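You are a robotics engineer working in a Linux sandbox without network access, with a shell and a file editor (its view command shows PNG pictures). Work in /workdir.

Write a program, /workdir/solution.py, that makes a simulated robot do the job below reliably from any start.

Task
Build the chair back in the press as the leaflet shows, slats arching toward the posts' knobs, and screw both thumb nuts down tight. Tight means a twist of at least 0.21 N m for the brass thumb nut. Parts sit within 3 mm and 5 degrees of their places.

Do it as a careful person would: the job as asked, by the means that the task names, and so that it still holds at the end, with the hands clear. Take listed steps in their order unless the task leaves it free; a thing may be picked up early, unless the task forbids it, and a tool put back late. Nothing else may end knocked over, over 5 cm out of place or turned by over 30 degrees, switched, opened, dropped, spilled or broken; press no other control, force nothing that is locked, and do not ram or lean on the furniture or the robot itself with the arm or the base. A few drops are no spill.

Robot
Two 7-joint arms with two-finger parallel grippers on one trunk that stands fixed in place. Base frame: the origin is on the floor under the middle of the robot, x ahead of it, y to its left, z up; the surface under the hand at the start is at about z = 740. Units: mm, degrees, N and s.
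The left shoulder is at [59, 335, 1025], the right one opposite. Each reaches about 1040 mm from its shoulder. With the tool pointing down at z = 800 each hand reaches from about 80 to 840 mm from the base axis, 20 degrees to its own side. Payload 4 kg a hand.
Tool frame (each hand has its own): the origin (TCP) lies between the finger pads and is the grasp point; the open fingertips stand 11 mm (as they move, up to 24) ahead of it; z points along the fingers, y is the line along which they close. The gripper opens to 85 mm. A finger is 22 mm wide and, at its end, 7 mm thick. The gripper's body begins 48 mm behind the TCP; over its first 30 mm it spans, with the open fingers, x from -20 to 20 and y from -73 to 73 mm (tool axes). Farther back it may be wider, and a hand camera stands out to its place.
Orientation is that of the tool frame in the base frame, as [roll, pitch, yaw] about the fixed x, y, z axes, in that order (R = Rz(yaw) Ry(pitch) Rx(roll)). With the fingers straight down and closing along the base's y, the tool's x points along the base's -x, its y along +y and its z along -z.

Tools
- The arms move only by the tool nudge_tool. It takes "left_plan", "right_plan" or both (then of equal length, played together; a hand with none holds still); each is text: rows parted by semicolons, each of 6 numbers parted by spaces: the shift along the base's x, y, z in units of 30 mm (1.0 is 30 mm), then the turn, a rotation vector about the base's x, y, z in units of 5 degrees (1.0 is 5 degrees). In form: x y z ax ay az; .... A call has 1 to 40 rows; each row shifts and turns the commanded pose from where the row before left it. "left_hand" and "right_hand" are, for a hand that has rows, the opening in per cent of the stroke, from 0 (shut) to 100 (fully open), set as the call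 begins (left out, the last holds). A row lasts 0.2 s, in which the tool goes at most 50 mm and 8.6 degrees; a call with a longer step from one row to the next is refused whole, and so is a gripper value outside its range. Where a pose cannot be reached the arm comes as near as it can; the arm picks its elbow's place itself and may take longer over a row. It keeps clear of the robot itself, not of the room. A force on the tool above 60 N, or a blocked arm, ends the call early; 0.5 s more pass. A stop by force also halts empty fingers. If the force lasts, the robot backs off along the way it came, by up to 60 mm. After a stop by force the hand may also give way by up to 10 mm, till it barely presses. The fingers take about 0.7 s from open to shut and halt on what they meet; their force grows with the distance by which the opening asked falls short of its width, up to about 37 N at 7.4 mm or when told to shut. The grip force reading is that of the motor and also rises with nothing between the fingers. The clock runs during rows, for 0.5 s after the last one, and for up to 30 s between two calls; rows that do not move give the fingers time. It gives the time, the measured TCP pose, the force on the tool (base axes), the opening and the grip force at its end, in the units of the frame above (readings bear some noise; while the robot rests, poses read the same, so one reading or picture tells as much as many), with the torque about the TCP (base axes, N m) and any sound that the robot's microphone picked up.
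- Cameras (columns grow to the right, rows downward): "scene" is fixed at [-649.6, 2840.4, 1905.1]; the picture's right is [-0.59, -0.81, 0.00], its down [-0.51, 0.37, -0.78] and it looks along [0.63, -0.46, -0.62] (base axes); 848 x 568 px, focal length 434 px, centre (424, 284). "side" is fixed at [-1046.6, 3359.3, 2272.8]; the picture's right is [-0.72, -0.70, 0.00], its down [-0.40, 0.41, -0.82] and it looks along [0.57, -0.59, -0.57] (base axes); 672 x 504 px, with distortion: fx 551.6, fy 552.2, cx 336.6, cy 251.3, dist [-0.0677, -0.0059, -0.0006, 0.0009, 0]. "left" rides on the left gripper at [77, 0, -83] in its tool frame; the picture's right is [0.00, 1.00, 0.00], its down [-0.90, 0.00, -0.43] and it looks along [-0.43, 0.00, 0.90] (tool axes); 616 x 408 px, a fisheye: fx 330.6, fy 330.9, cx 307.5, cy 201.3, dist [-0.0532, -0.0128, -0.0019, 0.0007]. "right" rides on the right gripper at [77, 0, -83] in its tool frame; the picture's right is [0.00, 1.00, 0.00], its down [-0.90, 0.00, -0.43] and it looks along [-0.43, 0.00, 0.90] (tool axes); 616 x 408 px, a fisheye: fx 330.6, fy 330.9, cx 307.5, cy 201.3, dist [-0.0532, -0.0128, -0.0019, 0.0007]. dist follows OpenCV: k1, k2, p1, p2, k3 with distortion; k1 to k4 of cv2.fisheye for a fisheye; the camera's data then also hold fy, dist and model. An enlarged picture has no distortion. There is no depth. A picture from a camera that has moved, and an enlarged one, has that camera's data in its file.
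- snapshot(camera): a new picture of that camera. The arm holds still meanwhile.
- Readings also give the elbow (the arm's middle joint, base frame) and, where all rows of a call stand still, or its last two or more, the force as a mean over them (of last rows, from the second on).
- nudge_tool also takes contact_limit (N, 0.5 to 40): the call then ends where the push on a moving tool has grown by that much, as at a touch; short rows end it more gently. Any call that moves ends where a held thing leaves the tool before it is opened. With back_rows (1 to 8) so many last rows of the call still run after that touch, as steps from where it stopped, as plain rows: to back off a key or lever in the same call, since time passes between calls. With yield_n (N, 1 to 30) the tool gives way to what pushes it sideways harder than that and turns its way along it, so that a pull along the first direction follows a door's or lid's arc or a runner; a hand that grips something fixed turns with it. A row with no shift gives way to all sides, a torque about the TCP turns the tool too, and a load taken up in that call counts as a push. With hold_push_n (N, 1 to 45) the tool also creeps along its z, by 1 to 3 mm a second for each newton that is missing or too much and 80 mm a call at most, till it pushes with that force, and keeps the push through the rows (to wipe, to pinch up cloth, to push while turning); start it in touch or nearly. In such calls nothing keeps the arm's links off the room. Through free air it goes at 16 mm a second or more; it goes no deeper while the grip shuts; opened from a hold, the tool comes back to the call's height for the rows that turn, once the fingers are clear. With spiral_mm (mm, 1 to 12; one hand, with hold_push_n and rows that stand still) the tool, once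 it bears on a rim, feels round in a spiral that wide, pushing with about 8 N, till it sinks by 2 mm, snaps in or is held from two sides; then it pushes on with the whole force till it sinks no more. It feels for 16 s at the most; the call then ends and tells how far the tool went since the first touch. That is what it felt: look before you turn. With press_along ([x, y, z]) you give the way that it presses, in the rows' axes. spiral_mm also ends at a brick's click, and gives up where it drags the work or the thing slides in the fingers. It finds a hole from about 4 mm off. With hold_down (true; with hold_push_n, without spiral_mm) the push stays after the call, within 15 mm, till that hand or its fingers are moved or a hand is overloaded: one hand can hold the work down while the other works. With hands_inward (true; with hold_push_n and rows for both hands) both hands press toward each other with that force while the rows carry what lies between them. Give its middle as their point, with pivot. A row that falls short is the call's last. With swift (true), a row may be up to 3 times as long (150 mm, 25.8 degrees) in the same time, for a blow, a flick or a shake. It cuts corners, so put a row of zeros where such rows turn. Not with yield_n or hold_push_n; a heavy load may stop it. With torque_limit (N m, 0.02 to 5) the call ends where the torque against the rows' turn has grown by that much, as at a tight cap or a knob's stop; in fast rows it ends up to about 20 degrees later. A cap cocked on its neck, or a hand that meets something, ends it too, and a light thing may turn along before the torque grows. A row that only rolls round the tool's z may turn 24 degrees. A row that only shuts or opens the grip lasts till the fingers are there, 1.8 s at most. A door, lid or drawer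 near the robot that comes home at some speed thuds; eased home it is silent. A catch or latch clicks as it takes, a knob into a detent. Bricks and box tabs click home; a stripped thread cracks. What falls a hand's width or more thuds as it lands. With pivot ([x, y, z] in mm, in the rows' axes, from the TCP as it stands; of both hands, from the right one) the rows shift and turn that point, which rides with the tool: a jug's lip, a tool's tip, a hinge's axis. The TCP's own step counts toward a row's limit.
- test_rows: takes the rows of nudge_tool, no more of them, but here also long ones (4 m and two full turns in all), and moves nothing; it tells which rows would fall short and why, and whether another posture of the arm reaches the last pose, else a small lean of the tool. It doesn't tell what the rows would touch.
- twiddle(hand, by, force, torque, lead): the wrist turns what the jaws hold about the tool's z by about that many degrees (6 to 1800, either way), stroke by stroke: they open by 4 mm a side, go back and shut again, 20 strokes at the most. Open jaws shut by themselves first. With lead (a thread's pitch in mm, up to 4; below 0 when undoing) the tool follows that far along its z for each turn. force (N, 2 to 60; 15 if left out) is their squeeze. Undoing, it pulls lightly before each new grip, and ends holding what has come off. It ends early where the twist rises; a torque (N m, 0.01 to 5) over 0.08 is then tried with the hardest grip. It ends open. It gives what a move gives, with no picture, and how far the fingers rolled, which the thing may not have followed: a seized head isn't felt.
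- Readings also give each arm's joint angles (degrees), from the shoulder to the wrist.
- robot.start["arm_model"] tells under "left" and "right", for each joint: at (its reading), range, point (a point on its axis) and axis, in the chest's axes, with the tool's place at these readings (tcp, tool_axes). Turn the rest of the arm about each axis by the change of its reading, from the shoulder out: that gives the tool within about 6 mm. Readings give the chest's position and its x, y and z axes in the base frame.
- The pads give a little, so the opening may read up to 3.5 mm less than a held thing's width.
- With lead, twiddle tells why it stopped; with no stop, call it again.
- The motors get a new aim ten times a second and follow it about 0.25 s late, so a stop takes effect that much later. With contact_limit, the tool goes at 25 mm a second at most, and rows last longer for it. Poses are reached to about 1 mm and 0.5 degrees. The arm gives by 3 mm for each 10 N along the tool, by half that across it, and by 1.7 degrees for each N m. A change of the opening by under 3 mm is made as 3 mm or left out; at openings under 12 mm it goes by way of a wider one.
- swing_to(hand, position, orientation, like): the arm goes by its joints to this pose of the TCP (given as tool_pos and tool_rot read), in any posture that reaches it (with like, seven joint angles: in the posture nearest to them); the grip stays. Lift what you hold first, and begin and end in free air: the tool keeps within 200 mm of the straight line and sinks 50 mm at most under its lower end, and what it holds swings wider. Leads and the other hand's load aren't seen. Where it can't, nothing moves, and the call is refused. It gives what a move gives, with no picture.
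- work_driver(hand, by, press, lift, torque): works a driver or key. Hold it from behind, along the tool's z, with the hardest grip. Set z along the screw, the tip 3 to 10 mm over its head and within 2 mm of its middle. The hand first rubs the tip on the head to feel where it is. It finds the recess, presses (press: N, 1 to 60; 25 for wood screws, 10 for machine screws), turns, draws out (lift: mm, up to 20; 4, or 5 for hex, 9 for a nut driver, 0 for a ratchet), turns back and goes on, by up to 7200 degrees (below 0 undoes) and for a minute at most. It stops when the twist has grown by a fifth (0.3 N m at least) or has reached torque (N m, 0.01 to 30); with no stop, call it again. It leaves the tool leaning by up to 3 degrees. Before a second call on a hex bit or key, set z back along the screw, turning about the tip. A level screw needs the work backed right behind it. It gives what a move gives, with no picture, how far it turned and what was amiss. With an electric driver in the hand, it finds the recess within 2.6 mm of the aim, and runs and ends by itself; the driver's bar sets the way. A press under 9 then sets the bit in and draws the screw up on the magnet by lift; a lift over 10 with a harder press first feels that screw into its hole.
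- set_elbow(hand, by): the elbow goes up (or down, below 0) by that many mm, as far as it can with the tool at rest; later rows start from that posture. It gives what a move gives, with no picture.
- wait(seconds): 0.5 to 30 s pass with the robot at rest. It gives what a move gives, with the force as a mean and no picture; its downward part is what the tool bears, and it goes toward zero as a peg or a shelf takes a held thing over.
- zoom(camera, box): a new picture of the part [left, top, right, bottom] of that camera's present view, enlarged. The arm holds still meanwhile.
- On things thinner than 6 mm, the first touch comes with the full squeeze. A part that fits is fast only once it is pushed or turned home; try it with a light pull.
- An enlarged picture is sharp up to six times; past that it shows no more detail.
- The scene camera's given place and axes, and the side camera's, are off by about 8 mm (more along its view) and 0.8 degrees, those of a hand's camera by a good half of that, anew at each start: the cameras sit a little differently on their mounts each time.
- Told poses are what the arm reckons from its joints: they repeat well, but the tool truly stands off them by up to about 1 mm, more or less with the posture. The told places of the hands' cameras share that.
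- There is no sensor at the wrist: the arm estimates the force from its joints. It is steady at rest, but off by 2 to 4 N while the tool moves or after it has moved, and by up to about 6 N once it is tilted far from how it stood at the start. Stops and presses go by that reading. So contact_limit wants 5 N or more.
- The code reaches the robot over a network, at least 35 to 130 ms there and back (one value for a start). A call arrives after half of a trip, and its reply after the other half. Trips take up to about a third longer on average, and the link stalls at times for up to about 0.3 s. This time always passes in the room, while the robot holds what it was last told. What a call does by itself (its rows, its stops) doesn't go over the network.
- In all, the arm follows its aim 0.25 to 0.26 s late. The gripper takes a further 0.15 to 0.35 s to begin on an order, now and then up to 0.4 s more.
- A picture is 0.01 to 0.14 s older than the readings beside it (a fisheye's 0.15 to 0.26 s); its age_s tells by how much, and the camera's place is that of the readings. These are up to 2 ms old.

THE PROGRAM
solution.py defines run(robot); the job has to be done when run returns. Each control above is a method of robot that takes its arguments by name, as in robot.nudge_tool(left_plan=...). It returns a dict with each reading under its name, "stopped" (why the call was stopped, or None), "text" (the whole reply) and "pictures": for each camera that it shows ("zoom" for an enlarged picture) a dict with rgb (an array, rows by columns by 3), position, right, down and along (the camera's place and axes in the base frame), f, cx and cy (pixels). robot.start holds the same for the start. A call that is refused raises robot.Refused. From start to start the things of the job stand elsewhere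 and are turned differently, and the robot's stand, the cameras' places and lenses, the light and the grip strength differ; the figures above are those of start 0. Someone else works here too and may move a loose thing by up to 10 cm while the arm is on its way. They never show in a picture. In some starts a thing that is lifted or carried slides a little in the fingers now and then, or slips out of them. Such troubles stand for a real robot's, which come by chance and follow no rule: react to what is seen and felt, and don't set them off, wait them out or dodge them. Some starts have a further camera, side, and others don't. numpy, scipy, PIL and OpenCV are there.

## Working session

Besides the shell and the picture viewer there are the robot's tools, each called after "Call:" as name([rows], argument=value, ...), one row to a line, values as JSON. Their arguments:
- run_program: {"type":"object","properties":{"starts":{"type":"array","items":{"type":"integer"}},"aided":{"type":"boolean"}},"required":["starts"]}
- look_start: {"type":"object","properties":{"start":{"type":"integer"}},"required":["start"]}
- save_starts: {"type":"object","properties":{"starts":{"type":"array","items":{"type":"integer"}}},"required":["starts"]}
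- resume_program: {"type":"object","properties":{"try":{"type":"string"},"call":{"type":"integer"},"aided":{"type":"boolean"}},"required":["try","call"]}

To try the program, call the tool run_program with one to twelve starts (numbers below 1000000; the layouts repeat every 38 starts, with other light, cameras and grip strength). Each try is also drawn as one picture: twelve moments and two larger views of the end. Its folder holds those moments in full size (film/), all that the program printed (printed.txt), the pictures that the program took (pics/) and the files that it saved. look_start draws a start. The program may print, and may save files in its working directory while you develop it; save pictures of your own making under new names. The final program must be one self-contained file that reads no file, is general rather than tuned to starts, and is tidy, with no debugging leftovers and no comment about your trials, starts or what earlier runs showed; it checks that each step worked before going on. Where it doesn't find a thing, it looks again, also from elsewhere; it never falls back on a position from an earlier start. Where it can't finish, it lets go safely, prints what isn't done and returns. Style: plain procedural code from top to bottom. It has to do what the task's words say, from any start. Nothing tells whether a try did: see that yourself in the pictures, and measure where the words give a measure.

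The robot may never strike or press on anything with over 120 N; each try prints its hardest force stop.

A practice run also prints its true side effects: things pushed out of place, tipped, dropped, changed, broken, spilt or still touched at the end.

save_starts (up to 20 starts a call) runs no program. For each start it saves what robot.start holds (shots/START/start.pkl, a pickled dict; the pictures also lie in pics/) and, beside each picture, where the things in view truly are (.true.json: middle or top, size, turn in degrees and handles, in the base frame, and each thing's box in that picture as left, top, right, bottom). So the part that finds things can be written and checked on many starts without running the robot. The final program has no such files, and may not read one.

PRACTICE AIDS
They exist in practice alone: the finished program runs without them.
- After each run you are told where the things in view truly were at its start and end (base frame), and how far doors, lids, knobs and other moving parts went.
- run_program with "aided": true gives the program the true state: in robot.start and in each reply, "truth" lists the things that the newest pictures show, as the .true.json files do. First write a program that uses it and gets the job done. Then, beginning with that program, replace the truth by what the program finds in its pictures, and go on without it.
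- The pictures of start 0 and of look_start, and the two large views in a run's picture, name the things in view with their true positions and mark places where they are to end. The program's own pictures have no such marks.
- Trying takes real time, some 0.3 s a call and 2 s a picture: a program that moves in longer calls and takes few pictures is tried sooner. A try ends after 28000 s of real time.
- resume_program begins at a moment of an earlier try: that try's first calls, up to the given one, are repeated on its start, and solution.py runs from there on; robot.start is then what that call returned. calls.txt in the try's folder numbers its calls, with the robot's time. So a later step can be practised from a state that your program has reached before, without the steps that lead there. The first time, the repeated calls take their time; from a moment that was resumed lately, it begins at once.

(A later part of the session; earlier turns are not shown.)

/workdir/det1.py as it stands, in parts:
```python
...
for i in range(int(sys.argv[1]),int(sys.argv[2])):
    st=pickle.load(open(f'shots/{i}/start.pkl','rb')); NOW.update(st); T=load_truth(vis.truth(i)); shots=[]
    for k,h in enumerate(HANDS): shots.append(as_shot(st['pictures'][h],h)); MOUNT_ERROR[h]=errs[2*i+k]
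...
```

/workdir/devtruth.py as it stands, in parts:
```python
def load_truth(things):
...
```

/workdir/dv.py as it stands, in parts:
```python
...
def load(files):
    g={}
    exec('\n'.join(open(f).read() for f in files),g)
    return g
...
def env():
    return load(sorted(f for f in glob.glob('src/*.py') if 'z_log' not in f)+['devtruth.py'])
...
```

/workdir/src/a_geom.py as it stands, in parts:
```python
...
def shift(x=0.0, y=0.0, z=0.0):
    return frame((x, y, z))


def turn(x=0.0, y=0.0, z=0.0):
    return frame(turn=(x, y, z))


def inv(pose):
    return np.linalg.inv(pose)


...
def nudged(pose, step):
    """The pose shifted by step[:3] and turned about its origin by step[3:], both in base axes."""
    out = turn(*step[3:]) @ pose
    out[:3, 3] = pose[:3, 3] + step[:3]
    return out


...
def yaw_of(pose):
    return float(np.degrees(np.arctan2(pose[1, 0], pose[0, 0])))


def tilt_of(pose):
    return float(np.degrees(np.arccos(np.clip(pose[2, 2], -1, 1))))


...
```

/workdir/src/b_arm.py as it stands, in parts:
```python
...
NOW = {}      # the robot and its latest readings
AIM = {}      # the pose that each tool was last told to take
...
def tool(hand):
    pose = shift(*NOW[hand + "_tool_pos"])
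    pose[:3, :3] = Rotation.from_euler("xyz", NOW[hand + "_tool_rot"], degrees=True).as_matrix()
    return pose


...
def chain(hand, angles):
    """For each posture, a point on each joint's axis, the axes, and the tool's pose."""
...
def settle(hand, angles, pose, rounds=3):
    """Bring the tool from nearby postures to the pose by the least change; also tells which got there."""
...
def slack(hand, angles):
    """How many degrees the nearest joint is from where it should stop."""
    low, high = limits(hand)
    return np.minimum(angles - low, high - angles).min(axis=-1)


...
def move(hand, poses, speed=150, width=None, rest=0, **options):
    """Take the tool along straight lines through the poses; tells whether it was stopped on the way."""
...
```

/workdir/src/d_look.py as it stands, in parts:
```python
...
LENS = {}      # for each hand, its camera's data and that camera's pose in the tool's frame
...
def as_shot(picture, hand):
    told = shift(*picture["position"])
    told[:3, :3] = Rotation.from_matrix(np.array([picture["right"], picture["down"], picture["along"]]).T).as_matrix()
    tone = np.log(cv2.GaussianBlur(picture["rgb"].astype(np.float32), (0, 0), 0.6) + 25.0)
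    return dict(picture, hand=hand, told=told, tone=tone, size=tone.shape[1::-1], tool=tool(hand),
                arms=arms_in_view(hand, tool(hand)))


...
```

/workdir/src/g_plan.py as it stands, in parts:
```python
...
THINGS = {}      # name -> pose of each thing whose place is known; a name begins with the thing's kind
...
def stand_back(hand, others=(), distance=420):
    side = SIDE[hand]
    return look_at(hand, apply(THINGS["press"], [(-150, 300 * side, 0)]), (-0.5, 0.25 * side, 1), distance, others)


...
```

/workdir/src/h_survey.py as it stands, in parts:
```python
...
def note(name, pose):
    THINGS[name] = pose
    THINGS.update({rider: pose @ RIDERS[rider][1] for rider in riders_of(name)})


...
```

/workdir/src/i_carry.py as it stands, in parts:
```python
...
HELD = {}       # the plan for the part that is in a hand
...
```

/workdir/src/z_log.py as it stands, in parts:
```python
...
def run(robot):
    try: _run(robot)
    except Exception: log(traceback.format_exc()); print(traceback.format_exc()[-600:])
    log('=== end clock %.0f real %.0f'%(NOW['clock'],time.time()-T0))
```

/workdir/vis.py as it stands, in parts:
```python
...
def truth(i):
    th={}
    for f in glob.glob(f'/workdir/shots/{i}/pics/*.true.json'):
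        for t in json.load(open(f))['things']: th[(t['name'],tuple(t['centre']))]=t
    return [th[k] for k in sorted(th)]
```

```bash
cd /workdir && cat src/j_screw.py src/k_run.py src/z_log.py mk.py lg.sh fv.py devtruth.py vis.py; ls runs | tail -20; ls /tmp/press*.pkl
```

```text
# ---------------------------------------------------------------- screwing a nut down

PITCH, NUT_START, NUT_SEAT = 1.25, 243.4, 236.3      # the thread, and a nut's height before and after
NUT_GRIP, NUT_OPEN = 31.0, 42.0


def stroke_poses(point, pitch, headings):
    hold = shift(x=5 * np.sin(np.radians(pitch)), z=5 - fingertip(NUT_GRIP))
    return [aim(point + 1.5 * UP, heading, pitch) @ hold for heading in headings]


def stroke_path(point, pitch, first, sweep):
    poses = stroke_poses(point, pitch, np.arange(first, first - sweep - 1, -15))
    return [poses[0] @ shift(z=-BACK_OFF)] + poses


def plan_strokes(name):
    """The hand, its lean, its first heading and the sweep by which a nut is best turned."""
    point, blocks, options = THINGS[name][:3, 3], blocks_but(name), []
    for hand, *stroke in itertools.product(HANDS, (0, 15, 30, 45), range(-180, 180, 30), (180, 120, 90, 60)):
        poses = np.array(stroke_path(point, *stroke))
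        reach = stretch(hand, poses)
        if 262 < reach.min() and reach.max() < 729:
            options.append((360 / stroke[2] + stroke[0] / 30 + max(0, reach.max() - 660) / 25 + facing(hand, poses).mean()
                            + max(0, -SIDE[hand] * point[1]) / 100, hand, stroke))
    best = (np.inf,)
    for rough, hand, stroke in sorted(options):
        if rough + 1.5 > best[0]:
            break
        best = min(best, (rough + best_track(hand, stroke_path(point, *stroke), NUT_OPEN, blocks)[0], hand, stroke))
    if not np.isfinite(best[0]):
        raise Trouble("found no way to turn a nut")
    return {"hand": best[1], "stroke": best[2], "sunk": 0.0}


def measure_nut(name, plan):
    """Note where the nut is, and how far it has sunk since it was first seen from this pose of the hand."""
    hand, others = plan["hand"], things_but(name)
    shots = enlarge(hand, in_sight(hand, PARTS["nut"], THINGS[name], others))
    ways = np.vstack([across_view(shots[0], THINGS[name][:3, 3], 3), WAYS[5] * 15, WAYS[2] * 5])
    pose, sure, _ = fit(PARTS["nut"], THINGS[name], shots, ways, others)
    if sure < SURE - 0.12:
        raise Trouble("a nut is not on its rod")
    THINGS[name] = pose
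    plan["sunk"] = plan.setdefault("top", pose[2, 3]) - pose[2, 3]


def slips(hand, poses):
    """Turn on in small steps; tells whether the nut stood against a hard twist while the jaws rode over a corner."""
    widths, twists = [], []
    for pose in poses:
        move(hand, [pose])
        widths.append(opening(hand))
        twists.append(NOW[hand + "_ft_torque"][2])
    widths, top = np.array(widths), int(np.argmax(widths))
    return min(widths[top] - widths[:top + 1].min(), widths[top] - widths[top:].min()) >= 0.35 and np.ptp(twists) >= 0.25


def stroke(name, plan, feel):
    """One stroke with the jaws shut and back with them open; with `feel`, tells whether the nut is tight."""
    hand, (pitch, first, sweep), point = plan["hand"], plan["stroke"], THINGS[name][:3, 3]
    sinking = PITCH * sweep / 360
    forth = stroke_poses(point - sinking * UP, pitch, np.linspace(first, first - sweep, int(sweep / 8.5) + 2))
    grip(hand, 0)
    if not -4 < opening(hand) - NUT_GRIP < 2.5:
        grip(hand, NUT_OPEN)
        raise Trouble("could not get hold of a nut")
    tight = False
    if feel:
        move(hand, stroke_poses(point, pitch, np.linspace(first, first - sweep + 48, int(sweep / 8.5) + 2))[1:][::1])
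        tight = slips(hand, stroke_poses(point, pitch, np.linspace(first - sweep + 42, first - sweep, 8)))
    else:
        move(hand, forth[1:], rest=1)
    grip(hand, NUT_OPEN)
    move(hand, forth[-2::-1], rest=1)
    THINGS[name] = shift(z=-sinking * (not tight)) @ THINGS[name]
    return tight


def approach_nut(name, plan):
    hand = plan["hand"]
    path = stroke_path(THINGS[name][:3, 3], *plan["stroke"])
    go(hand, path, NUT_OPEN, name)
    grip(hand, NUT_OPEN)
    if move(hand, [path[1]], 25, rest=1, contact_limit=10):
        raise Trouble("the fingers met something at a nut")


def screw(name, plan, tighten):
    """Turn a nut down to just above its seat, or on until it is tight."""
    hand, (_, _, sweep), depth = plan["hand"], plan["stroke"], NUT_START - NUT_SEAT
    approach_nut(name, plan)
    try:
        for _ in range(16):
            measure_nut(name, plan)
            strokes = int((depth - 0.5 - plan["sunk"]) / PITCH * 360 / sweep)
            if strokes < 1 and not tighten:
                return
            for _ in range(int(np.clip(strokes, 1, 720 // sweep))):
                if not can_follow(hand, stroke_path(THINGS[name][:3, 3], *plan["stroke"])[1:], NUT_OPEN, blocks_but(name)):
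                    move(hand, [AIM[hand] @ shift(z=-BACK_OFF)], 100)
                    approach_nut(name, plan)
                if stroke(name, plan, strokes < 1):
                    return
        raise Trouble("a nut did not come down tight")
    finally:
        grip(hand, NUT_OPEN)
        move(hand, [AIM[hand] @ shift(z=-BACK_OFF)], 100)
# ---------------------------------------------------------------- the job


def leaflet(press):
    """The leaflet's steps in their order, up to the washers: what each is called, the kind of part and its place."""
    lower = press @ shift(0, -7, 42) @ turn(z=-90)
    steps = [("the lower post", "post", lower)]
    steps += [("the rungs", "rung", lower @ shift(x, 0, 69)) for x in RUNG_HOLES]
    steps += [("the slats", "slat", lower @ shift(x, 0, 69)) for x in SLAT_SLOTS]
    steps += [("the upper post", "post", lower @ shift(z=138) @ turn(x=180))]
    steps += [("the saddles", "saddle", press @ shift(0, y, 194) @ turn(z=90)) for y in CRADLES[::-1]]
    steps += [("the bar", "bar", press @ shift(z=216) @ turn(z=90))]
    return steps + [("the washers", "washer", press @ shift(0, y, 227.5)) for y in RODS[::-1]]


def run(robot):
    NOW.update(robot.start, robot=robot)
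    doing = "the search for the parts"
    try:
        find_press()
        search()
        for doing, kind, goal in leaflet(THINGS["press"]):
            install(kind, goal)
        doing, plans = "the thumb nuts", {}
        for y in RODS[::-1]:
            install("nut", THINGS["press"] @ shift(0, y, NUT_START))
            plans[BUILT[-1]] = plan_strokes(BUILT[-1])
            screw(BUILT[-1], plans[BUILT[-1]], tighten=len(plans) == 2)
        for name in plans:
            screw(name, plans[name], tighten=True)
        print("The chair back is in the press and both thumb nuts are tight.")
    except Trouble as trouble:
        print(f"Not done: {doing}, and what comes after that ({trouble.args[-1]}).")
    if "press" in THINGS:
        for hand in HANDS:
            stand_back(hand)
# ---- dev logging
import pickle, time, traceback
np.set_printoptions(precision=2, suppress=True, linewidth=200)
LOGF=[None]; NCALL=[0]; NFIT=[0]; TRUE={}; T0=time.time()
def log(*a):
    if LOGF[0] is None: LOGF[0]=open('log.txt','w')
    print(*a,file=LOGF[0],flush=True)
def ps(p): return '(%.1f %.1f %.1f y%.1f t%.1f)'%(*p[:3,3],yaw_of(p),tilt_of(p))
_call = call
def call(control, **a):
    try: r = _call(control, **a)
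    except NOW['robot'].Refused as e:
        log('   REFUSED',control,e,{k:np.round(v).tolist() for k,v in a.items() if k in('position','orientation','like','box')}); raise
    NCALL[0]+=1
    h = a.get('hand') or ('left' if 'left_plan' in a else 'right' if 'right_plan' in a else None)
    if h:
        opts={k:v for k,v in a.items() if k not in ('hand','left_plan','right_plan','position','orientation','like')}
        ex=[l for l in r['text'].split('\n') if l and not l.startswith(('left_','right_','clock','chest','left joints','right joints','stops so','hardest press'))]
        log('   #%d %.0fs %s %s'%(NCALL[0],r['clock'],control[:5],h[0]), r[h+'_tool_pos'], r[h+'_tool_rot'], 'F', r[h+'_force'], 'T',r[h+'_ft_torque'],'w', r[h+'_gripper_width'], 'J', [int(v) for v in r[h+'_joint angles']], {k:(round(v,2) if isinstance(v,float) else v) for k,v in opts.items()} or '', ('STOP ' if r['stopped'] else '')+' | '.join(ex)[:300])
    return r
_as_shot=as_shot
def as_shot(picture,hand):
    s=_as_shot(picture,hand); s['call']=NCALL[0]; s['truth']=NOW.get('truth'); return s
KINDS={'ash chair post':'post','short oak rung':'rung','arched cherry slat':'slat','walnut saddle block':'saddle','press bar':'bar','steel washer':'washer','brass thumb nut':'nut','parts block':'rack','washer rest':'rest'}
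def nearest_truth(pose,shots,kind=None):
    best=None
    for s in shots:
        for t in s.get('truth') or []:
            if kind and KINDS.get(t['name'])!=kind: continue
            c=pose[:3,3]+(6.3*pose[:3,0] if 'slat' in t['name'] else 0); d=c-t['centre']
            if best is None or size(d)<best[0]: best=(size(d),d,t)
    return '' if best is None or best[0]>150 else 'true %s d%s y%s t%s'%(KINDS.get(best[2]['name'],best[2]['name']),best[1].round(1),best[2]['yaw'],best[2]['tilt'])
_fit=fit
def fit(part,pose,shots,free,others=(),scanned=3):
    import sys
    t=time.time(); r=_fit(part,pose,shots,free,others,scanned); f=sys._getframe(1)
    while f.f_code.co_name.startswith('<'): f=f.f_back
    name=f.f_locals.get('each') or f.f_locals.get('name') or ''; NFIT[0]+=1
    log('  fit%d %s %s %s sure %.2f ev %.0f moved %s -> %s %s [%.1fs]'%(NFIT[0],f.f_code.co_name,name,''.join(s['hand'][0] for s in shots),r[1],r[2],gap(pose,r[0]).round(1),ps(r[0]),nearest_truth(r[0],shots,kind_of(name)) if name and f.f_code.co_name!='bearings' else '',time.time()-t))
    for s in shots:
        if not s.get('saved'):
            pickle.dump({k:v for k,v in s.items() if k!='tone'},open('shot%d%s.pkl'%(s['call'],s['hand'][0]),'wb')); s['saved']=1
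    key=lambda p: next((k for k,v in PARTS.items() if v is p),None) or {k:v for k,v in p.items()}
    pickle.dump(dict(part=key(part),pose=pose,shots=[('%d%s'%(s['call'],s['hand'][0]),s['told'],s['arms']) for s in shots],free=free,others=[(key(p),q) for p,q in others],scanned=scanned,result=r,mount={k:v.copy() for k,v in MOUNT_ERROR.items()}),open('fit%d.pkl'%NFIT[0],'wb'))
    return r
def traced(name,show=lambda a,r:''):
    fn=globals()[name]
    def wrap(*a,**k):
        t=time.time()
        try: r=fn(*a,**k)
        except Trouble as e:
            log('  !! %s raised %r'%(name,e)); raise
        log(' %s %s [%.1fs]'%(name,show(a,r),time.time()-t)); return r
    globals()[name]=wrap
traced('spot',lambda a,r:a[0]+' '+' '.join('%.2f(%d %d %d)'%(s,*p[:2,3],yaw_of(p)) for s,p in r))
traced('calibrate',lambda a,r:'%s %s %s'%(ps(THINGS['press']),MOUNT_ERROR['right'],MOUNT_ERROR['left']))
traced('choose_grasp',lambda a,r:a[0]+(' none' if r is None else ' %s cost %.1f w%g/%g/%g pick %s place %s'%(r['hand'],r['cost'],r['width'],r['pick width'],r['place width'],ps(r['pick']@turn(x=180)),ps(r['goal']@inv(r['held'])@turn(x=180)))))
traced('look_at',lambda a,r:'%s %s cost %.1f'%(a[0],r,view_cost(a[0],tool(a[0])[None],a[1],np.array(a[2],float),a[3])[0]))
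traced('route',lambda a,r:'%s %s'%(a[0],None if r is None else len(r)))
traced('go',lambda a,r:a[0]); traced('search'); traced('take'); traced('put'); traced('put_back')
traced('sits',lambda a,r:'%s %s %s'%(a[0],r,gap(a[2],a[1]).round(1)))
traced('plan_strokes',lambda a,r:str(r)); traced('measure_nut',lambda a,r:'sunk %.2f'%a[1]['sunk']); traced('stroke',lambda a,r:'%s %s'%(a[2],r)); traced('screw')
_install=install
def install(kind,goal):
    state=dict(THINGS=THINGS,BUILT=BUILT,RIDERS=RIDERS,MOUNT_ERROR=MOUNT_ERROR,AIM=AIM,LENS={h:{k:v for k,v in l.items() if k not in('rgb','tone','truth')} for h,l in LENS.items()},NOW={k:v for k,v in NOW.items() if k not in('robot','pictures','truth')})
    pickle.dump(state,open('state%d.pkl'%NCALL[0],'wb'))
    log('=== %s at call %d clock %.0f real %.0f goal %s'%(kind,NCALL[0],NOW['clock'],time.time()-T0,ps(goal)))
    if len(BUILT)>=STOP_AFTER: raise Trouble('dev stop')
    return _install(kind,goal)
STOP_AFTER=99
_run=run
def run(robot):
    try: _run(robot)
    except Exception: log(traceback.format_exc()); print(traceback.format_exc()[-600:])
    log('=== end clock %.0f real %.0f'%(NOW['clock'],time.time()-T0))
import sys,glob
src=''.join(open(f).read().rstrip()+'\n\n\n' for f in sorted(glob.glob('src/*.py'))+sys.argv[1:])
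open('solution.py','w').write(src)
#!/bin/bash
# lg.sh run start from-pattern [calls]
f=runs/$(printf %03d $1)_start$2/log.txt
if [ -n "$4" ]; then sed -n "/$3/,\$p" $f; else sed -n "/$3/,\$p" $f | grep -vE '^   #|^ route . ?|^ search|^ go |^ take|^ put |^ sits .* True' | sed 's/ \[[0-9.]*s\]$//'; fi | cut -c1-${W:-200}
from dv import *
import numpy as np, cv2
g=env(); globals().update(g)
np.set_printoptions(precision=2,suppress=True,linewidth=170)
def rundir(r):
    return r if '/' in r else glob.glob('runs/%s_start%s'%(r.split(':')[0].zfill(3),r.split(':')[1]))[0]
_cache={}
def getfit(r,n):
    d=rundir(r); F=pickle.load(open(f'{d}/fit{n}.pkl','rb'))
    un=lambda p: PARTS[p] if isinstance(p,str) else p
    F['kind']=F['part'] if isinstance(F['part'],str) else None
    F['part']=un(F['part']); F['others']=[(un(p),q) for p,q in F['others']]
    sh=[]
    for c,told,arms in F['shots']:
        k=f'{d}/shot{c}.pkl'
        if k not in _cache:
            if len(_cache)>40: _cache.clear()
            _cache[k]=retone(pickle.load(open(k,'rb')))
        sh.append(dict(_cache[k],told=told,arms=arms))
    F['shots']=sh; MOUNT_ERROR.update(F['mount']); return F
def refit(F): return fit(F['part'],F['pose'],F['shots'],F['free'],F['others'],F['scanned'])
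def overlay(F,pose=None,width=0.35,gam=1.0):
    pose=F['result'][0] if pose is None else pose; ims=[]
    for s in F['shots']:
        im=(255*(s['rgb'][...,::-1]/255.)**gam).astype(np.uint8).copy()
        p=edge_profiles(F['part'],pose,s,F['others'],2.5)
        if p:
            way,w=pull_of(p,np.zeros(len(p['local'])),width)
            for u,k in zip(p['pixels'],w): cv2.circle(im,(int(u[0]*16),int(u[1]*16)),20,(255,0,0) if k>.6 else (0,200,0) if k>.3 else (0,0,255),-1,cv2.LINE_AA,4)
        ims.append(im)
    return ims
if __name__=='__main__':
    ims=[]
    for a in sys.argv[1:]:
        r,n=a.rsplit(':',1); raw=n.endswith('r'); F=getfit(r,n.rstrip('r')); ims+=[s['rgb'][...,::-1] for s in F['shots']] if raw else overlay(F)
    sheet(ims,min(3,len(ims)),sc=1 if len(ims)<7 else .8)
def load_truth(things):
    cnt={}
    kinds={'ash chair post':'post','short oak rung':'rung','arched cherry slat':'slat','walnut saddle block':'saddle','press bar':'bar','steel washer':'washer','brass thumb nut':'nut'}
    out={}
    for t in things:
        k=kinds.get(t['name'])
        if not k: continue
        T=shift(*t['centre'])@turn(z=t['yaw'])
        if k=='post':
            n='post upper' if t['tilt']>90 else 'post lower'
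            if t['tilt']>90: T=T@turn(x=180)
        else:
            n='%s %d'%(k,cnt.get(k,0)); cnt[k]=cnt.get(k,0)+1
        if k=='slat': T=T@shift(x=-6.3)
        if k=='nut': T[2,3]=747.5
        if k=='washer': T[2,3]=756.5
        out[n]=T
    s=[out[n] for n in out if n.startswith('slat')]
    if len(s)==3:
        T=s[0].copy(); T[:3,3]=np.mean([a[:3,3] for a in s],0); T[2,3]=740; out['rack']=T@shift(x=-32.7)
    w=[out[n] for n in out if n.startswith('washer')]
    if len(w)==2:
        T=w[0].copy(); T[:3,3]=(w[0][:3,3]+w[1][:3,3])/2; T[2,3]=740; out['rest']=T
    return out
def goals_of():
    P=THINGS['press']; LOW=P@shift(0,-7,42)@turn(z=-90)
    g={'post lower':LOW}
    for k in range(3): g['rung %d'%k]=LOW@shift(RUNG_HOLES[k],0,69)
    for k in range(3): g['slat %d'%k]=LOW@shift(SLAT_SLOTS[k],0,69)
    g['post upper']=LOW@shift(z=138)@turn(x=180)
    for k in range(2): g['saddle %d'%k]=P@shift(0,CRADLES[k],194)@turn(z=90)
    g['bar 0']=P@shift(z=216)@turn(z=90)
    for k in range(2): g['washer %d'%k]=P@shift(0,RODS[k],227.5+8)
    for k in range(2): g['nut %d'%k]=P@shift(0,RODS[k],248+7.5)
    return g
import numpy as np, cv2, pickle, json, glob
def proj(p, P):
    P=np.asarray(P,float)
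    M=np.array([p['right'],p['down'],p['along']])
    c=(P-p['position'])@M.T
    if p.get('model')=='fisheye':
        r=np.hypot(c[...,0],c[...,1]); t=np.arctan2(r,c[...,2]); k=p['dist']
        td=t*(1+k[0]*t**2+k[1]*t**4+k[2]*t**6+k[3]*t**8); s=td/np.maximum(r,1e-9)
        return np.stack([p['cx']+p['f']*s*c[...,0],p['cy']+p['fy']*s*c[...,1]],-1)
    return np.stack([p['cx']+p['f']*c[...,0]/c[...,2],p['cy']+p['f']*c[...,1]/c[...,2]],-1)
def ortho(p,x0,x1,y0,y1,z,res,grid=None):
    # rows: x descending, cols: y descending (as the robot sees it)
    xs=np.arange(x1,x0,-res); ys=np.arange(y1,y0,-res)
    X,Y=np.meshgrid(xs,ys,indexing='ij')
    uv=proj(p,np.stack([X,Y,np.full_like(X,z)],-1)).astype(np.float32)
    im=cv2.remap(np.ascontiguousarray(p['rgb']),uv[...,0],uv[...,1],cv2.INTER_CUBIC)
    if grid:
        for x in np.arange(np.ceil(x0/grid)*grid,x1,grid):
            r=int(round((x1-x)/res)); im[r:r+1,::4]=(255,0,0); cv2.putText(im,'%d'%x,(0,r),0,.4,(255,255,0),1)
        for y in np.arange(np.ceil(y0/grid)*grid,y1,grid):
            c=int(round((y1-y)/res)); im[::4,c:c+1]=(255,0,0); cv2.putText(im,'%d'%y,(c,10),0,.4,(255,255,0),1)
    return im
def truth(i):
    th={}
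    for f in glob.glob(f'/workdir/shots/{i}/pics/*.true.json'):
        for t in json.load(open(f))['things']: th[(t['name'],tuple(t['centre']))]=t
    return [th[k] for k in sorted(th)]
020_start0
021_start0
022_start0
023_start0
024_start0
025_start0
026_start1
026_start21
026_start23
026_start26
026_start5
026_start8
027_start0
027_start1
027_start5
027_start8
028_start0
028_start1
028_start5
028_start8
/tmp/press0.pkl
/tmp/press19.pkl
```

View /workdir/start0/pics/000_right.png

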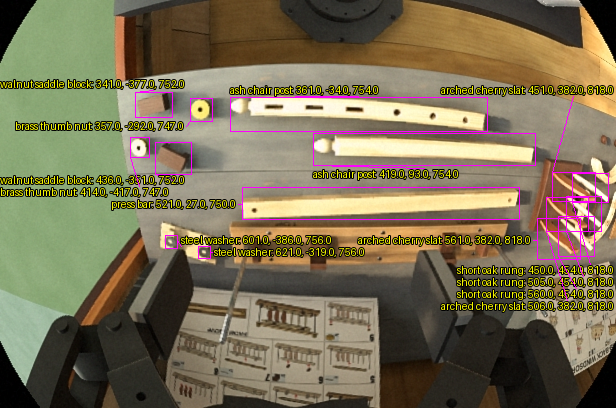

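```bash
cd /workdir && cat dv.py; python3 - <<'E'
import pickle,numpy as np
np.set_printoptions(precision=1,suppress=True,linewidth=200)
a=pickle.load(open('/tmp/press0.pkl','rb')); b=pickle.load(open('/tmp/press19.pkl','rb'))
print(type(a), len(a), len(b))
P={**a,**b} if isinstance(a,dict) else None
for k in sorted(P):
    v=P[k]
    s=pickle.load(open(f'shots/{k}/start.pkl','rb'))
    print(k, v[:3,3] if hasattr(v,'shape') else v, s['chest position'], np.array(s['chest axes'])[0], s['left_tool_pos'], s['right_tool_pos'], list(s['pictures']))
pickle.dump(P,open('presses.pkl','wb'))
print(s.keys())
print(s['arm_model']['left'])
E
```

```text
import pickle,glob,sys,os
def load(files):
    g={}
    exec('\n'.join(open(f).read() for f in files),g)
    return g
def draw(g,shot,things,sc=1,others=(),gam=.8):
    import numpy as np,cv2
    im=(255*(shot['rgb'][...,::-1]/255.)**gam).astype(np.uint8)
    im=cv2.resize(im,None,fx=sc,fy=sc,interpolation=cv2.INTER_CUBIC)
    for k,(part,pose) in enumerate(things):
        idx=g['visible_edges'](part,pose,shot,[t for j,t in enumerate(things) if j!=k]+list(others))[0]
        uv=(g['project'](shot,g['apply'](pose,part['points'][idx]))+.5)*sc-.5
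        for u in uv: cv2.circle(im,(int(u[0]*16),int(u[1]*16)),int(12*max(1,sc*.6)),(255,0,0) if k%2==0 else (0,200,0),-1,cv2.LINE_AA,4)
    return im
def sheet(ims,cols,name='v/a.png',sc=1):
    import numpy as np,cv2
    h=max(i.shape[0] for i in ims); w=max(i.shape[1] for i in ims)
    ims=[np.pad(i,((0,h-i.shape[0]),(0,w-i.shape[1]),(0,0))) for i in ims]
    while len(ims)%cols: ims.append(ims[0]*0)
    m=np.vstack([np.hstack(ims[i:i+cols]) for i in range(0,len(ims),cols)])
    if sc!=1: m=cv2.resize(m,None,fx=sc,fy=sc,interpolation=cv2.INTER_AREA)
    cv2.imwrite(name,m)
def env():
    return load(sorted(f for f in glob.glob('src/*.py') if 'z_log' not in f)+['devtruth.py'])
def retone(s):
    import numpy as np,cv2
    return dict(s,tone=np.log(cv2.GaussianBlur(s["rgb"].astype(np.float32), (0, 0), 0.6) + 25.0))
<class 'dict'> 19 19
0 [603.9  10.6 740. ] [0.0, 0.1, 1024.8] [1. 0. 0.] [415.3, 197.0, 1148.4] [355.2, -123.6, 1166.9] ['scene', 'right', 'left', 'side']
1 [799.4 -41.9 740. ] [0.1, -0.1, 1024.9] [1. 0. 0.] [438.6, 137.5, 1131.6] [349.2, -140.6, 1157.0] ['scene', 'right', 'left', 'side']
2 [702.    7.9 740. ] [0.2, 0.2, 1024.9] [ 1. -0.  0.] [424.6, 175.7, 1119.1] [426.7, -171.4, 1098.6] ['scene', 'right', 'left', 'side']
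3 [698.9  10.5 740. ] [0.1, -0.1, 1024.9] [ 1. -0.  0.] [356.3, 120.3, 1160.4] [440.2, -132.8, 1114.2] ['scene', 'right', 'left', 'side']
4 [753.3 -42.8 740. ] [0.0, 0.1, 1024.6] [ 1. -0.  0.] [351.1, 133.6, 1198.5] [427.1, -170.8, 1152.5] ['scene', 'right', 'left', 'side']
5 [711.6 -36.4 740. ] [-0.1, 0.1, 1024.9] [1. 0. 0.] [327.9, 551.6, 1102.2] [348.8, -140.5, 1194.1] ['scene', 'right', 'left', 'side']
6 [650.3 -43.1 740. ] [0.1, -0.1, 1024.7] [1. 0. 0.] [439.0, 136.1, 1123.2] [422.6, -181.0, 1116.5] ['scene', 'right', 'left', 'side']
7 [747.9   7.5 740. ] [0.1, -0.2, 1024.9] [ 1. -0.  0.] [307.2, 576.4, 1193.2] [339.5, -160.2, 1172.8] ['scene', 'right', 'left', 'side']
8 [609.  -91.2 740. ] [-0.0, -0.1, 1025.0] [1. 0. 0.] [437.8, 140.3, 1112.2] [337.8, -166.2, 1178.4] ['scene', 'right', 'left', 'side']
9 [654.5 -39.2 740. ] [0.0, 0.1, 1024.9] [ 1. -0.  0.] [360.8, 105.7, 1181.5] [393.9, -238.3, 1132.3] ['scene', 'right', 'left', 'side']
10 [650.3  14.  740. ] [0.1, 0.0, 1024.5] [1. 0. 0.] [398.5, 229.1, 1107.3] [362.4, -100.5, 1188.4] ['scene', 'right', 'left', 'side']
11 [753.5   7.7 740. ] [0.1, 0.1, 1024.8] [ 1. -0.  0.] [434.1, 152.2, 1074.6] [433.9, -152.0, 1120.0] ['scene', 'right', 'left', 'side']
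12 [649.4 -39.2 740. ] [0.1, 0.1, 1024.9] [ 1. -0.  0.] [361.2, 103.6, 1186.4] [415.9, -196.8, 1143.6] ['scene', 'right', 'left', 'side']
13 [604.3 -44.8 740. ] [0.2, 0.2, 1024.8] [ 1. -0.  0.] [362.1, 102.4, 1187.8] [341.4, -159.4, 1195.0] ['scene', 'right', 'left', 'side']
14 [701.   8. 740.] [-0.0, 0.2, 1024.8] [1. 0. 0.] [426.1, 173.1, 1123.4] [359.3, -113.8, 1180.2] ['scene', 'right', 'left', 'side']
15 [752.6 -38.1 740. ] [-0.2, 0.1, 1024.7] [1. 0. 0.] [355.2, 124.5, 1166.3] [414.9, -197.4, 1099.9] ['scene', 'right', 'left', 'side']
16 [595.7 -34.7 740. ] [-0.0, -0.1, 1024.7] [ 1. -0.  0.] [439.0, 137.8, 1115.0] [322.7, -192.8, 1199.8] ['scene', 'right', 'left', 'side']
17 [603.3 -38.9 740. ] [-0.1, -0.0, 1024.9] [ 1. -0.  0.] [364.5, 93.0, 1156.1] [417.5, -192.3, 1142.4] ['scene', 'right', 'left', 'side']
18 [754.5 -93.5 740. ] [-0.0, 0.1, 1024.9] [1. 0. 0.] [369.3, 71.5, 1154.2] [383.6, -254.2, 1159.8] ['scene', 'right', 'left', 'side']
19 [600.6   9.6 740. ] [-0.0, 0.1, 1024.7] [ 1. -0.  0.] [353.7, 126.1, 1180.8] [418.8, -189.8, 1153.0] ['scene', 'right', 'left', 'side']
20 [749.5   9.3 740. ] [-0.2, 0.0, 1024.9] [ 1. -0.  0.] [413.9, 200.0, 1101.1] [359.2, -111.9, 1145.1] ['scene', 'right', 'left', 'side']
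21 [705.4   6.8 740. ] [-0.0, -0.2, 1024.8] [ 1. -0.  0.] [300.6, 584.6, 1188.0] [440.5, -129.9, 1097.0] ['scene', 'right', 'left', 'side']
22 [602.1  10.6 740. ] [0.1, -0.0, 1024.8] [ 1. -0.  0.] [407.0, 213.3, 1163.3] [428.8, -165.5, 1109.5] ['scene', 'right', 'left', 'side']
23 [745.4 -99.8 740. ] [-0.0, -0.1, 1024.9] [1. 0. 0.] [433.2, 155.7, 1123.3] [403.5, -221.6, 1124.0] ['scene', 'right', 'left', 'side']
24 [598.8   4.8 740. ] [0.0, 0.2, 1024.6] [ 1. -0.  0.] [433.2, 153.2, 1073.9] [427.6, -170.3, 1132.5] ['scene', 'right', 'left', 'side']
25 [704.8  12.7 740. ] [-0.0, 0.1, 1024.9] [ 1. -0.  0.] [398.4, 229.7, 1180.7] [450.2, -92.1, 1104.1] ['scene', 'right', 'left', 'side']
26 [702.4   9.6 740. ] [-0.2, 0.1, 1024.8] [ 1. -0.  0.] [353.8, 127.6, 1179.8] [341.6, -159.3, 1198.5] ['scene', 'right', 'left', 'side']
27 [701.5 -40.6 740. ] [0.1, 0.0, 1024.8] [ 1. -0.  0.] [437.9, 140.6, 1111.2] [409.9, -208.4, 1168.8] ['scene', 'right', 'left', 'side']
28 [700.6   7.5 740. ] [-0.0, -0.2, 1025.0] [ 1. -0.  0.] [421.2, 184.5, 1150.0] [416.8, -193.4, 1109.6] ['scene', 'right', 'left', 'side']
29 [604.3 -42.1 740. ] [0.1, 0.3, 1024.8] [ 1. -0.  0.] [417.0, 193.7, 1158.7] [428.7, -166.8, 1147.8] ['scene', 'right', 'left', 'side']
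30 [647.9 -42.1 740. ] [-0.1, -0.0, 1024.9] [ 1. -0.  0.] [446.5, 108.9, 1123.3] [385.4, -251.0, 1191.3] ['scene', 'right', 'left', 'side']
31 [601.1   6.4 740. ] [0.0, 0.0, 1024.8] [ 1. -0.  0.] [419.4, 186.7, 1149.6] [427.4, -169.2, 1119.3] ['scene', 'right', 'left', 'side']
32 [650.9 -40.  740. ] [0.0, -0.1, 1025.0] [ 1. -0.  0.] [350.4, 136.5, 1178.2] [332.1, -176.4, 1188.8] ['scene', 'right', 'left', 'side']
33 [700.3 -94.5 740. ] [0.1, -0.0, 1024.8] [ 1. -0.  0.] [442.6, 124.3, 1104.3] [445.7, -311.0, 1104.5] ['scene', 'right', 'left', 'side']
34 [701.    5.5 740. ] [-0.1, 0.1, 1024.7] [ 1. -0.  0.] [434.4, 150.9, 1109.9] [421.6, -183.1, 1098.8] ['scene', 'right', 'left', 'side']
35 [697.5  11.1 740. ] [0.2, 0.1, 1024.6] [ 1. -0.  0.] [408.0, 211.7, 1122.2] [340.3, -159.7, 1183.4] ['scene', 'right', 'left', 'side']
36 [651.1   8.2 740. ] [0.2, 0.1, 1024.8] [ 1. -0.  0.] [339.9, 161.2, 1195.0] [418.6, -190.0, 1109.2] ['scene', 'right', 'left', 'side']
37 [704.4   8.5 740. ] [0.0, -0.0, 1024.7] [1. 0. 0.] [302.3, 581.7, 1173.2] [361.5, -103.4, 1179.4] ['scene', 'right', 'left', 'side']
dict_keys(['stopped', 'text', 'clock', 'left_tool_pos', 'left_tool_rot', 'left_force', 'left_ft_torque', 'left_gripper_width', 'left_grasp_force', 'left_joint angles', 'left_elbow', 'right_tool_pos', 'right_tool_rot', 'right_force', 'right_ft_torque', 'right_gripper_width', 'right_grasp_force', 'right_joint angles', 'right_elbow', 'chest position', 'chest axes', 'pictures', 'arm_model'])
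{'at': [-24.23, 4.82, 24.93, 78.46, -1.97, 97.2, -131.09], 'range': [[-175.0, 175.0], [-126.0, 126.0], [-175.0, 175.0], [2.0, 145.0], [-175.0, 175.0], [-117.0, 117.0], [-175.0, 175.0]], 'point': [[60.0, 330.0, -128.4], [57.8, 334.9, 0.0], [71.3, 348.0, 209.6], [92.2, 351.1, 419.0], [233.2, 502.6, 444.8], [302.5, 581.6, 458.0], [302.4, 581.5, 290.5]], 'axis': [[0.0, 0.0, -1.0], [-0.4105, 0.9119, 0.0], [0.0767, 0.0345, 0.9965], [-0.7552, 0.6545, 0.0354], [0.6532, 0.7469, 0.1246], [-0.7529, 0.6582, 0.0013], [-0.0014, 0.0004, -1.0]], 'slides': [False, False, False, False, False, False, False], 'tcp': [302.2, 581.6, 148.5], 'tool_axes': [[-1.0, 0.0012, 0.0014], [0.0012, 1.0, 0.0004], [-0.0014, 0.0004, -1.0]]}
```

```bash
cd /workdir && cat > dry.py <<'E'
import sys,os
os.environ['OMP_NUM_THREADS']='1'; os.environ['OPENBLAS_NUM_THREADS']='1'
from dv import *
import time, numpy as np, traceback
from vis import truth
PRESSES=pickle.load(open('presses.pkl','rb'))
def setup(i,verbose=False,seed=0):
    g=env(); G=type('G',(),{'__getattr__':lambda s,k:g[k]})()
    np.set_printoptions(precision=1,suppress=True,linewidth=200)
    start=pickle.load(open(f'shots/{i}/start.pkl','rb'))
    g['CHANCE']=np.random.default_rng(seed)
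    stats=dict(clock=0,calls=0,swings=0,notes=[],short=0,plans=[])
    def say(*a):
        if verbose: print(*a,flush=True)
    class Robot:
        class Refused(Exception): pass
        def __init__(s):
            s.start=start; s.J={h:np.array(start[h+'_joint angles']) for h in ('left','right')}; s.W={'left':85.,'right':85.}; s.want=0; s.cmd={}
        def reply(s):
            out={'stopped':None,'clock':stats['clock']}; stats['calls']+=1
            for h in s.J:
                p=G.chain(h,s.J[h])[2][0]
                out[h+'_tool_pos']=p[:3,3].tolist(); out[h+'_tool_rot']=G.Rotation.from_matrix(p[:3,:3]).as_euler('xyz',degrees=True).tolist()
                out[h+'_joint angles']=s.J[h].tolist(); out[h+'_gripper_width']=s.W[h]; out[h+'_ft_torque']=[0,0,0]; out[h+'_force']=[0,0,0]
            return out
        def swing_to(s,hand,position,orientation,like):
            stats['clock']+=1+np.abs(np.array(like)-s.J[hand]).max()/45; stats['swings']+=1
            s.J[hand]=np.array(like); return s.reply()
        def nudge_tool(s,**a):
            for h in s.J:
                if h+'_hand' in a: s.W[h]=max(a[h+'_hand']*.85, s.want-1 if a[h+'_hand']==0 else 0)
                if h+'_plan' in a:
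                    p=G.chain(h,s.J[h])[2][0]
                    for row in a[h+'_plan'].split(';'):
                        r=np.array(row.split(),float)*(30,30,30,5,5,5); p=G.nudged(p,r); stats['clock']+=.2
                        if r.any():
                            j,ok=G.settle(h,s.J[h][None],p,4); s.J[h]=j[0]
                            if not ok[0] or G.slack(h,j[0])<-6: stats['short']+=1; say('   short',h,j[0],ok)
                    stats['clock']+=.6
            return s.reply()
    R=Robot(); G.NOW.update(start,robot=R); G.NOW.update(R.reply())
    T=G.load_truth(truth(i))
    TR={n:T[{'bar':'bar 0','post 0':'post lower','post 1':'post upper'}.get(n,n)] for n in G.NAMES if n not in G.RIDERS}
    def find_press():
        for h in G.HANDS:
            shot=G.as_shot(start['pictures'][h],h)
            pose=G.shift(*start[h+'_tool_pos']); pose[:3,:3]=G.Rotation.from_euler('xyz',start[h+'_tool_rot'],degrees=True).as_matrix()
            G.AIM[h]=G.tool(h); G.LENS[h]=dict(shot,mount=G.inv(pose)@shot['told'])
        G.THINGS['press']=PRESSES[i]
        for n,p in TR.items(): G.note(n,p)
        for h in G.HANDS: G.stand_back(h)
    def search(near=None):
        for n in G.NAMES:
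            if n not in G.THINGS and n not in G.BUILT and G.HELD.get('name')!=n:
                stats['notes'].append('search '+n); G.note(n,LAST[n])
    LAST={}
    _call=G.call
    def call(c,**a):
        LAST.update({n:p for n,p in G.THINGS.items()}); return _call(c,**a)
    g.update(call=call,find_press=find_press,search=search,enlarge=lambda *a,**k:[],fit=lambda part,pose,*a,**k:(pose,.8,100),sits=lambda *a:True)
    def measure_nut(name,plan):
        plan['sunk']=G.NUT_START-G.THINGS[name][2,3]+740
    g['measure_nut']=measure_nut; g['slips']=lambda hand,poses:G.move(hand,poses) or True
    def traced(name,show=lambda a,r:''):
        fn=g[name]
        def wrap(*a,**k):
            t=time.time()
            try: r=fn(*a,**k)
            except G.Trouble as e:
                say('  !!',name,e); 
                if name in('take','put','screw','plan_strokes'): stats['notes'].append('%s:%s'%(name,e.args[-1]))
                raise
            stats[name]=stats.get(name,0)+time.time()-t
            say(' ',name,show(a,r),'[%.1fs]'%(time.time()-t)); return r
        g[name]=wrap
    ps=lambda p:'(%.0f %.0f %.0f y%.0f t%.0f)'%(*p[:3,3],G.yaw_of(p),G.tilt_of(p))
    def showplan(a,r):
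        return a[0]+(' none' if r is None else ' %s cost %.1f w%g/%g/%g pick %s place %s'%(r['hand'],r['cost'],r['width'],r['pick width'],r['place width'],ps(r['pick']@G.turn(x=180)),ps(r['goal']@G.inv(r['held'])@G.turn(x=180))))
    _grip=G.grip
    def grip(hand,width):
        if width==0:
            f=sys._getframe(1); pl=f.f_locals.get('plan',{}); R.want=pl.get('width',31)
            if 'name' in pl: stats['plans'].append(pl)
        return _grip(hand,width)
    g['grip']=grip
    def showlook(a,r):
        if not r: stats['notes'].append('nolook')
        return '%s %s'%(a[0],r)
    traced('choose_grasp',showplan); traced('look_at',showlook); traced('route',lambda a,r:'%s %s'%(a[0],r and len(r)))
    for n in('go','take','put','put_back','screw'): traced(n)
    traced('plan_strokes',lambda a,r:stats['plans'].append(r) or str(r))
    return g,G,R,stats,TR
if __name__=='__main__':
    verbose='-v' in sys.argv
    for i in [int(a) for a in sys.argv[1:] if a!='-v']:
        t=time.time(); g,G,R,stats,TR=setup(i,verbose)
        out=[]; g['print']=lambda *a:out.append(' '.join(map(str,a)))
        R.start=R.reply()
        try: G.run(R)
        except Exception: out.append(traceback.format_exc())
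        print(i,'px%.0f py%.0f'%tuple(PRESSES[i][:2,3]),'OK' if out and 'are tight' in out[-1] else out,'cpu %.0f clock %.0f sw %d short %d'%(time.time()-t,stats['clock'],stats['swings'],stats['short']),
            ' '.join((p['name'][:2]+p['hand'][0]+'%.0f'%p['cost']) if 'name' in p else p['hand'][0]+'/'.join(map(str,p['stroke'])) for p in stats['plans']),dict.fromkeys(stats['notes']).keys() and {n:stats['notes'].count(n) for n in stats['notes']} or '',flush=True)
E
timeout 500 python3 dry.py 5 -v | cut -c1-170 | tail -120
```

```text
  go  [0.2s]
  take  [1.8s]
  route right 1 [0.0s]
  look_at right True [0.2s]
  route left 3 [0.6s]
  go  [0.9s]
  route right 1 [0.0s]
  look_at right True [0.2s]
  put  [1.1s]
  choose_grasp slat 0 left cost 4.3 w25/41/41 pick (622 270 896 y2 t35) place (703 -122 929 y-1 t35) [0.8s]
  choose_grasp slat 1 left cost 3.9 w25/41/41 pick (674 272 895 y2 t45) place (701 -122 928 y-1 t45) [0.7s]
  route left 2 [0.4s]
  go  [0.4s]
  take  [1.9s]
  route right 1 [0.0s]
  look_at right True [0.2s]
  route left 3 [1.5s]
  go  [1.8s]
  route right 1 [0.0s]
  look_at right True [0.2s]
  put  [2.0s]
  choose_grasp slat 0 left cost 6.3 w25/41/41 pick (620 270 895 y2 t45) place (700 -182 928 y-1 t45) [0.9s]
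  route left 2 [0.4s]
  go  [0.4s]
  take  [1.3s]
  route right 1 [0.0s]
  look_at right True [0.2s]
  route left 3 [0.9s]
  go  [1.2s]
  route right 1 [0.0s]
  look_at right True [0.2s]
  put  [1.4s]
  choose_grasp post 1 right cost 4.9 w28/44/44 pick (528 -78 766 y90 t40) place (711 -74 932 y89 t40) [1.8s]
  route left 1 [0.0s]
  look_at left True [0.2s]
  route right 2 [0.2s]
  go  [0.4s]
  route left 1 [0.0s]
  look_at left True [0.1s]
  take  [2.4s]
  route right 3 [0.5s]
  go  [0.6s]
  route left 1 [0.0s]
  look_at left True [0.1s]
  put  [0.9s]
  choose_grasp saddle 0 right cost 5.0 w50/66/66 pick (462 -342 763 y-60 t60) place (713 86 945 y89 t60) [0.8s]
  choose_grasp saddle 1 right cost 5.2 w50/66/66 pick (543 -354 764 y-103 t50) place (713 88 946 y89 t50) [0.8s]
  route right 3 [2.6s]
  go  [2.7s]
  take  [4.3s]
  route right 3 [4.1s]
  go  [4.1s]
  put  [4.2s]
  choose_grasp saddle 1 right cost 3.0 w28/44/44 pick (546 -361 778 y-13 t20) place (706 -151 960 y179 t20) [1.0s]
  route right 3 [0.6s]
  go  [0.6s]
  take  [1.6s]
  route right 3 [0.7s]
  go  [0.7s]
  put  [0.8s]
  choose_grasp bar right cost 4.8 w30/46/46 pick (573 -55 766 y90 t50) place (712 -49 972 y89 t50) [1.6s]
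  route right 1 [0.0s]
  go  [0.0s]
  route left 1 [0.0s]
  look_at left True [0.1s]
  take  [1.8s]
  route right 3 [1.9s]
  go  [2.0s]
  route left 1 [0.0s]
  look_at left True [0.2s]
  put  [2.3s]
  choose_grasp washer 0 right cost 6.4 w24/40/40 pick (655 -384 773 y2 t40) place (707 197 995 y44 t40) [0.3s]
  choose_grasp washer 1 none [0.1s]
  route right 2 [0.7s]
  go  [0.7s]
  take  [1.2s]
  route right 3 [1.6s]
  go  [1.7s]
  put  [1.7s]
  choose_grasp washer 1 right cost 1.2 w24/40/40 pick (680 -450 775 y-13 t20) place (705 -276 997 y-1 t20) [0.3s]
  route right 2 [0.3s]
  go  [0.4s]
  take  [0.6s]
  route right 2 [0.2s]
  go  [0.2s]
  put  [0.3s]
  choose_grasp nut 0 left cost 1.8 w31/47/47 pick (636 -2 768 y-40 t20) place (708 202 1004 y14 t20) [0.6s]
  choose_grasp nut 1 right cost 6.2 w31/47/47 pick (767 -452 766 y-27 t40) place (703 201 1002 y14 t40) [0.2s]
  route left 2 [0.5s]
  go  [0.6s]
  take  [1.4s]
  route left 3 [0.7s]
  go  [0.7s]
  put  [0.7s]
  plan_strokes {'hand': 'left', 'stroke': [30, 30, 90], 'sunk': 0.0} [0.2s]
  route left 1 [0.0s]
  go  [0.0s]
  screw  [1.0s]
  choose_grasp nut 1 right cost 0.8 w31/47/47 pick (772 -455 768 y-27 t20) place (704 -278 1004 y14 t20) [0.2s]
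  route right 2 [0.2s]
  go  [0.2s]
  take  [0.4s]
  route right 2 [0.2s]
  go  [0.2s]
  put  [0.3s]
  plan_strokes {'hand': 'right', 'stroke': [30, 60, 120], 'sunk': 0.0} [0.2s]
  route right 1 [0.0s]
  go  [0.0s]
  screw  [1.0s]
  route left 1 [0.0s]
  go  [0.0s]
  screw  [0.1s]
  route right 1 [0.0s]
  go  [0.0s]
  screw  [0.1s]
  route right 2 [0.1s]
  look_at right True [0.2s]
  route left 1 [0.0s]
  look_at left True [0.1s]
5 px712 py-36 OK cpu 50 clock 759 sw 105 short 0 por3 rul1 rul1 rul1 sll2 sll4 sll6 por5 sar5 sar3 bar5 war6 war1 nul2 l30/30/90 nur1 r30/60/120 
```

```bash
cd /workdir && cat > dryall.sh <<'E'
#!/bin/bash
python3 dry.py $(seq 0 2 37) > /tmp/d0.txt 2>&1 &
python3 dry.py $(seq 1 2 37) > /tmp/d1.txt 2>&1 &
wait
cat /tmp/d0.txt /tmp/d1.txt | sort -n
E
chmod +x dryall.sh; ./dryall.sh > /tmp/dall.txt; cut -c1-330 /tmp/dall.txt
```

```text
Still running in the background as job /tmp/bash_jobs.1000/1aa2a3edb2e8 (pid 4945).
```

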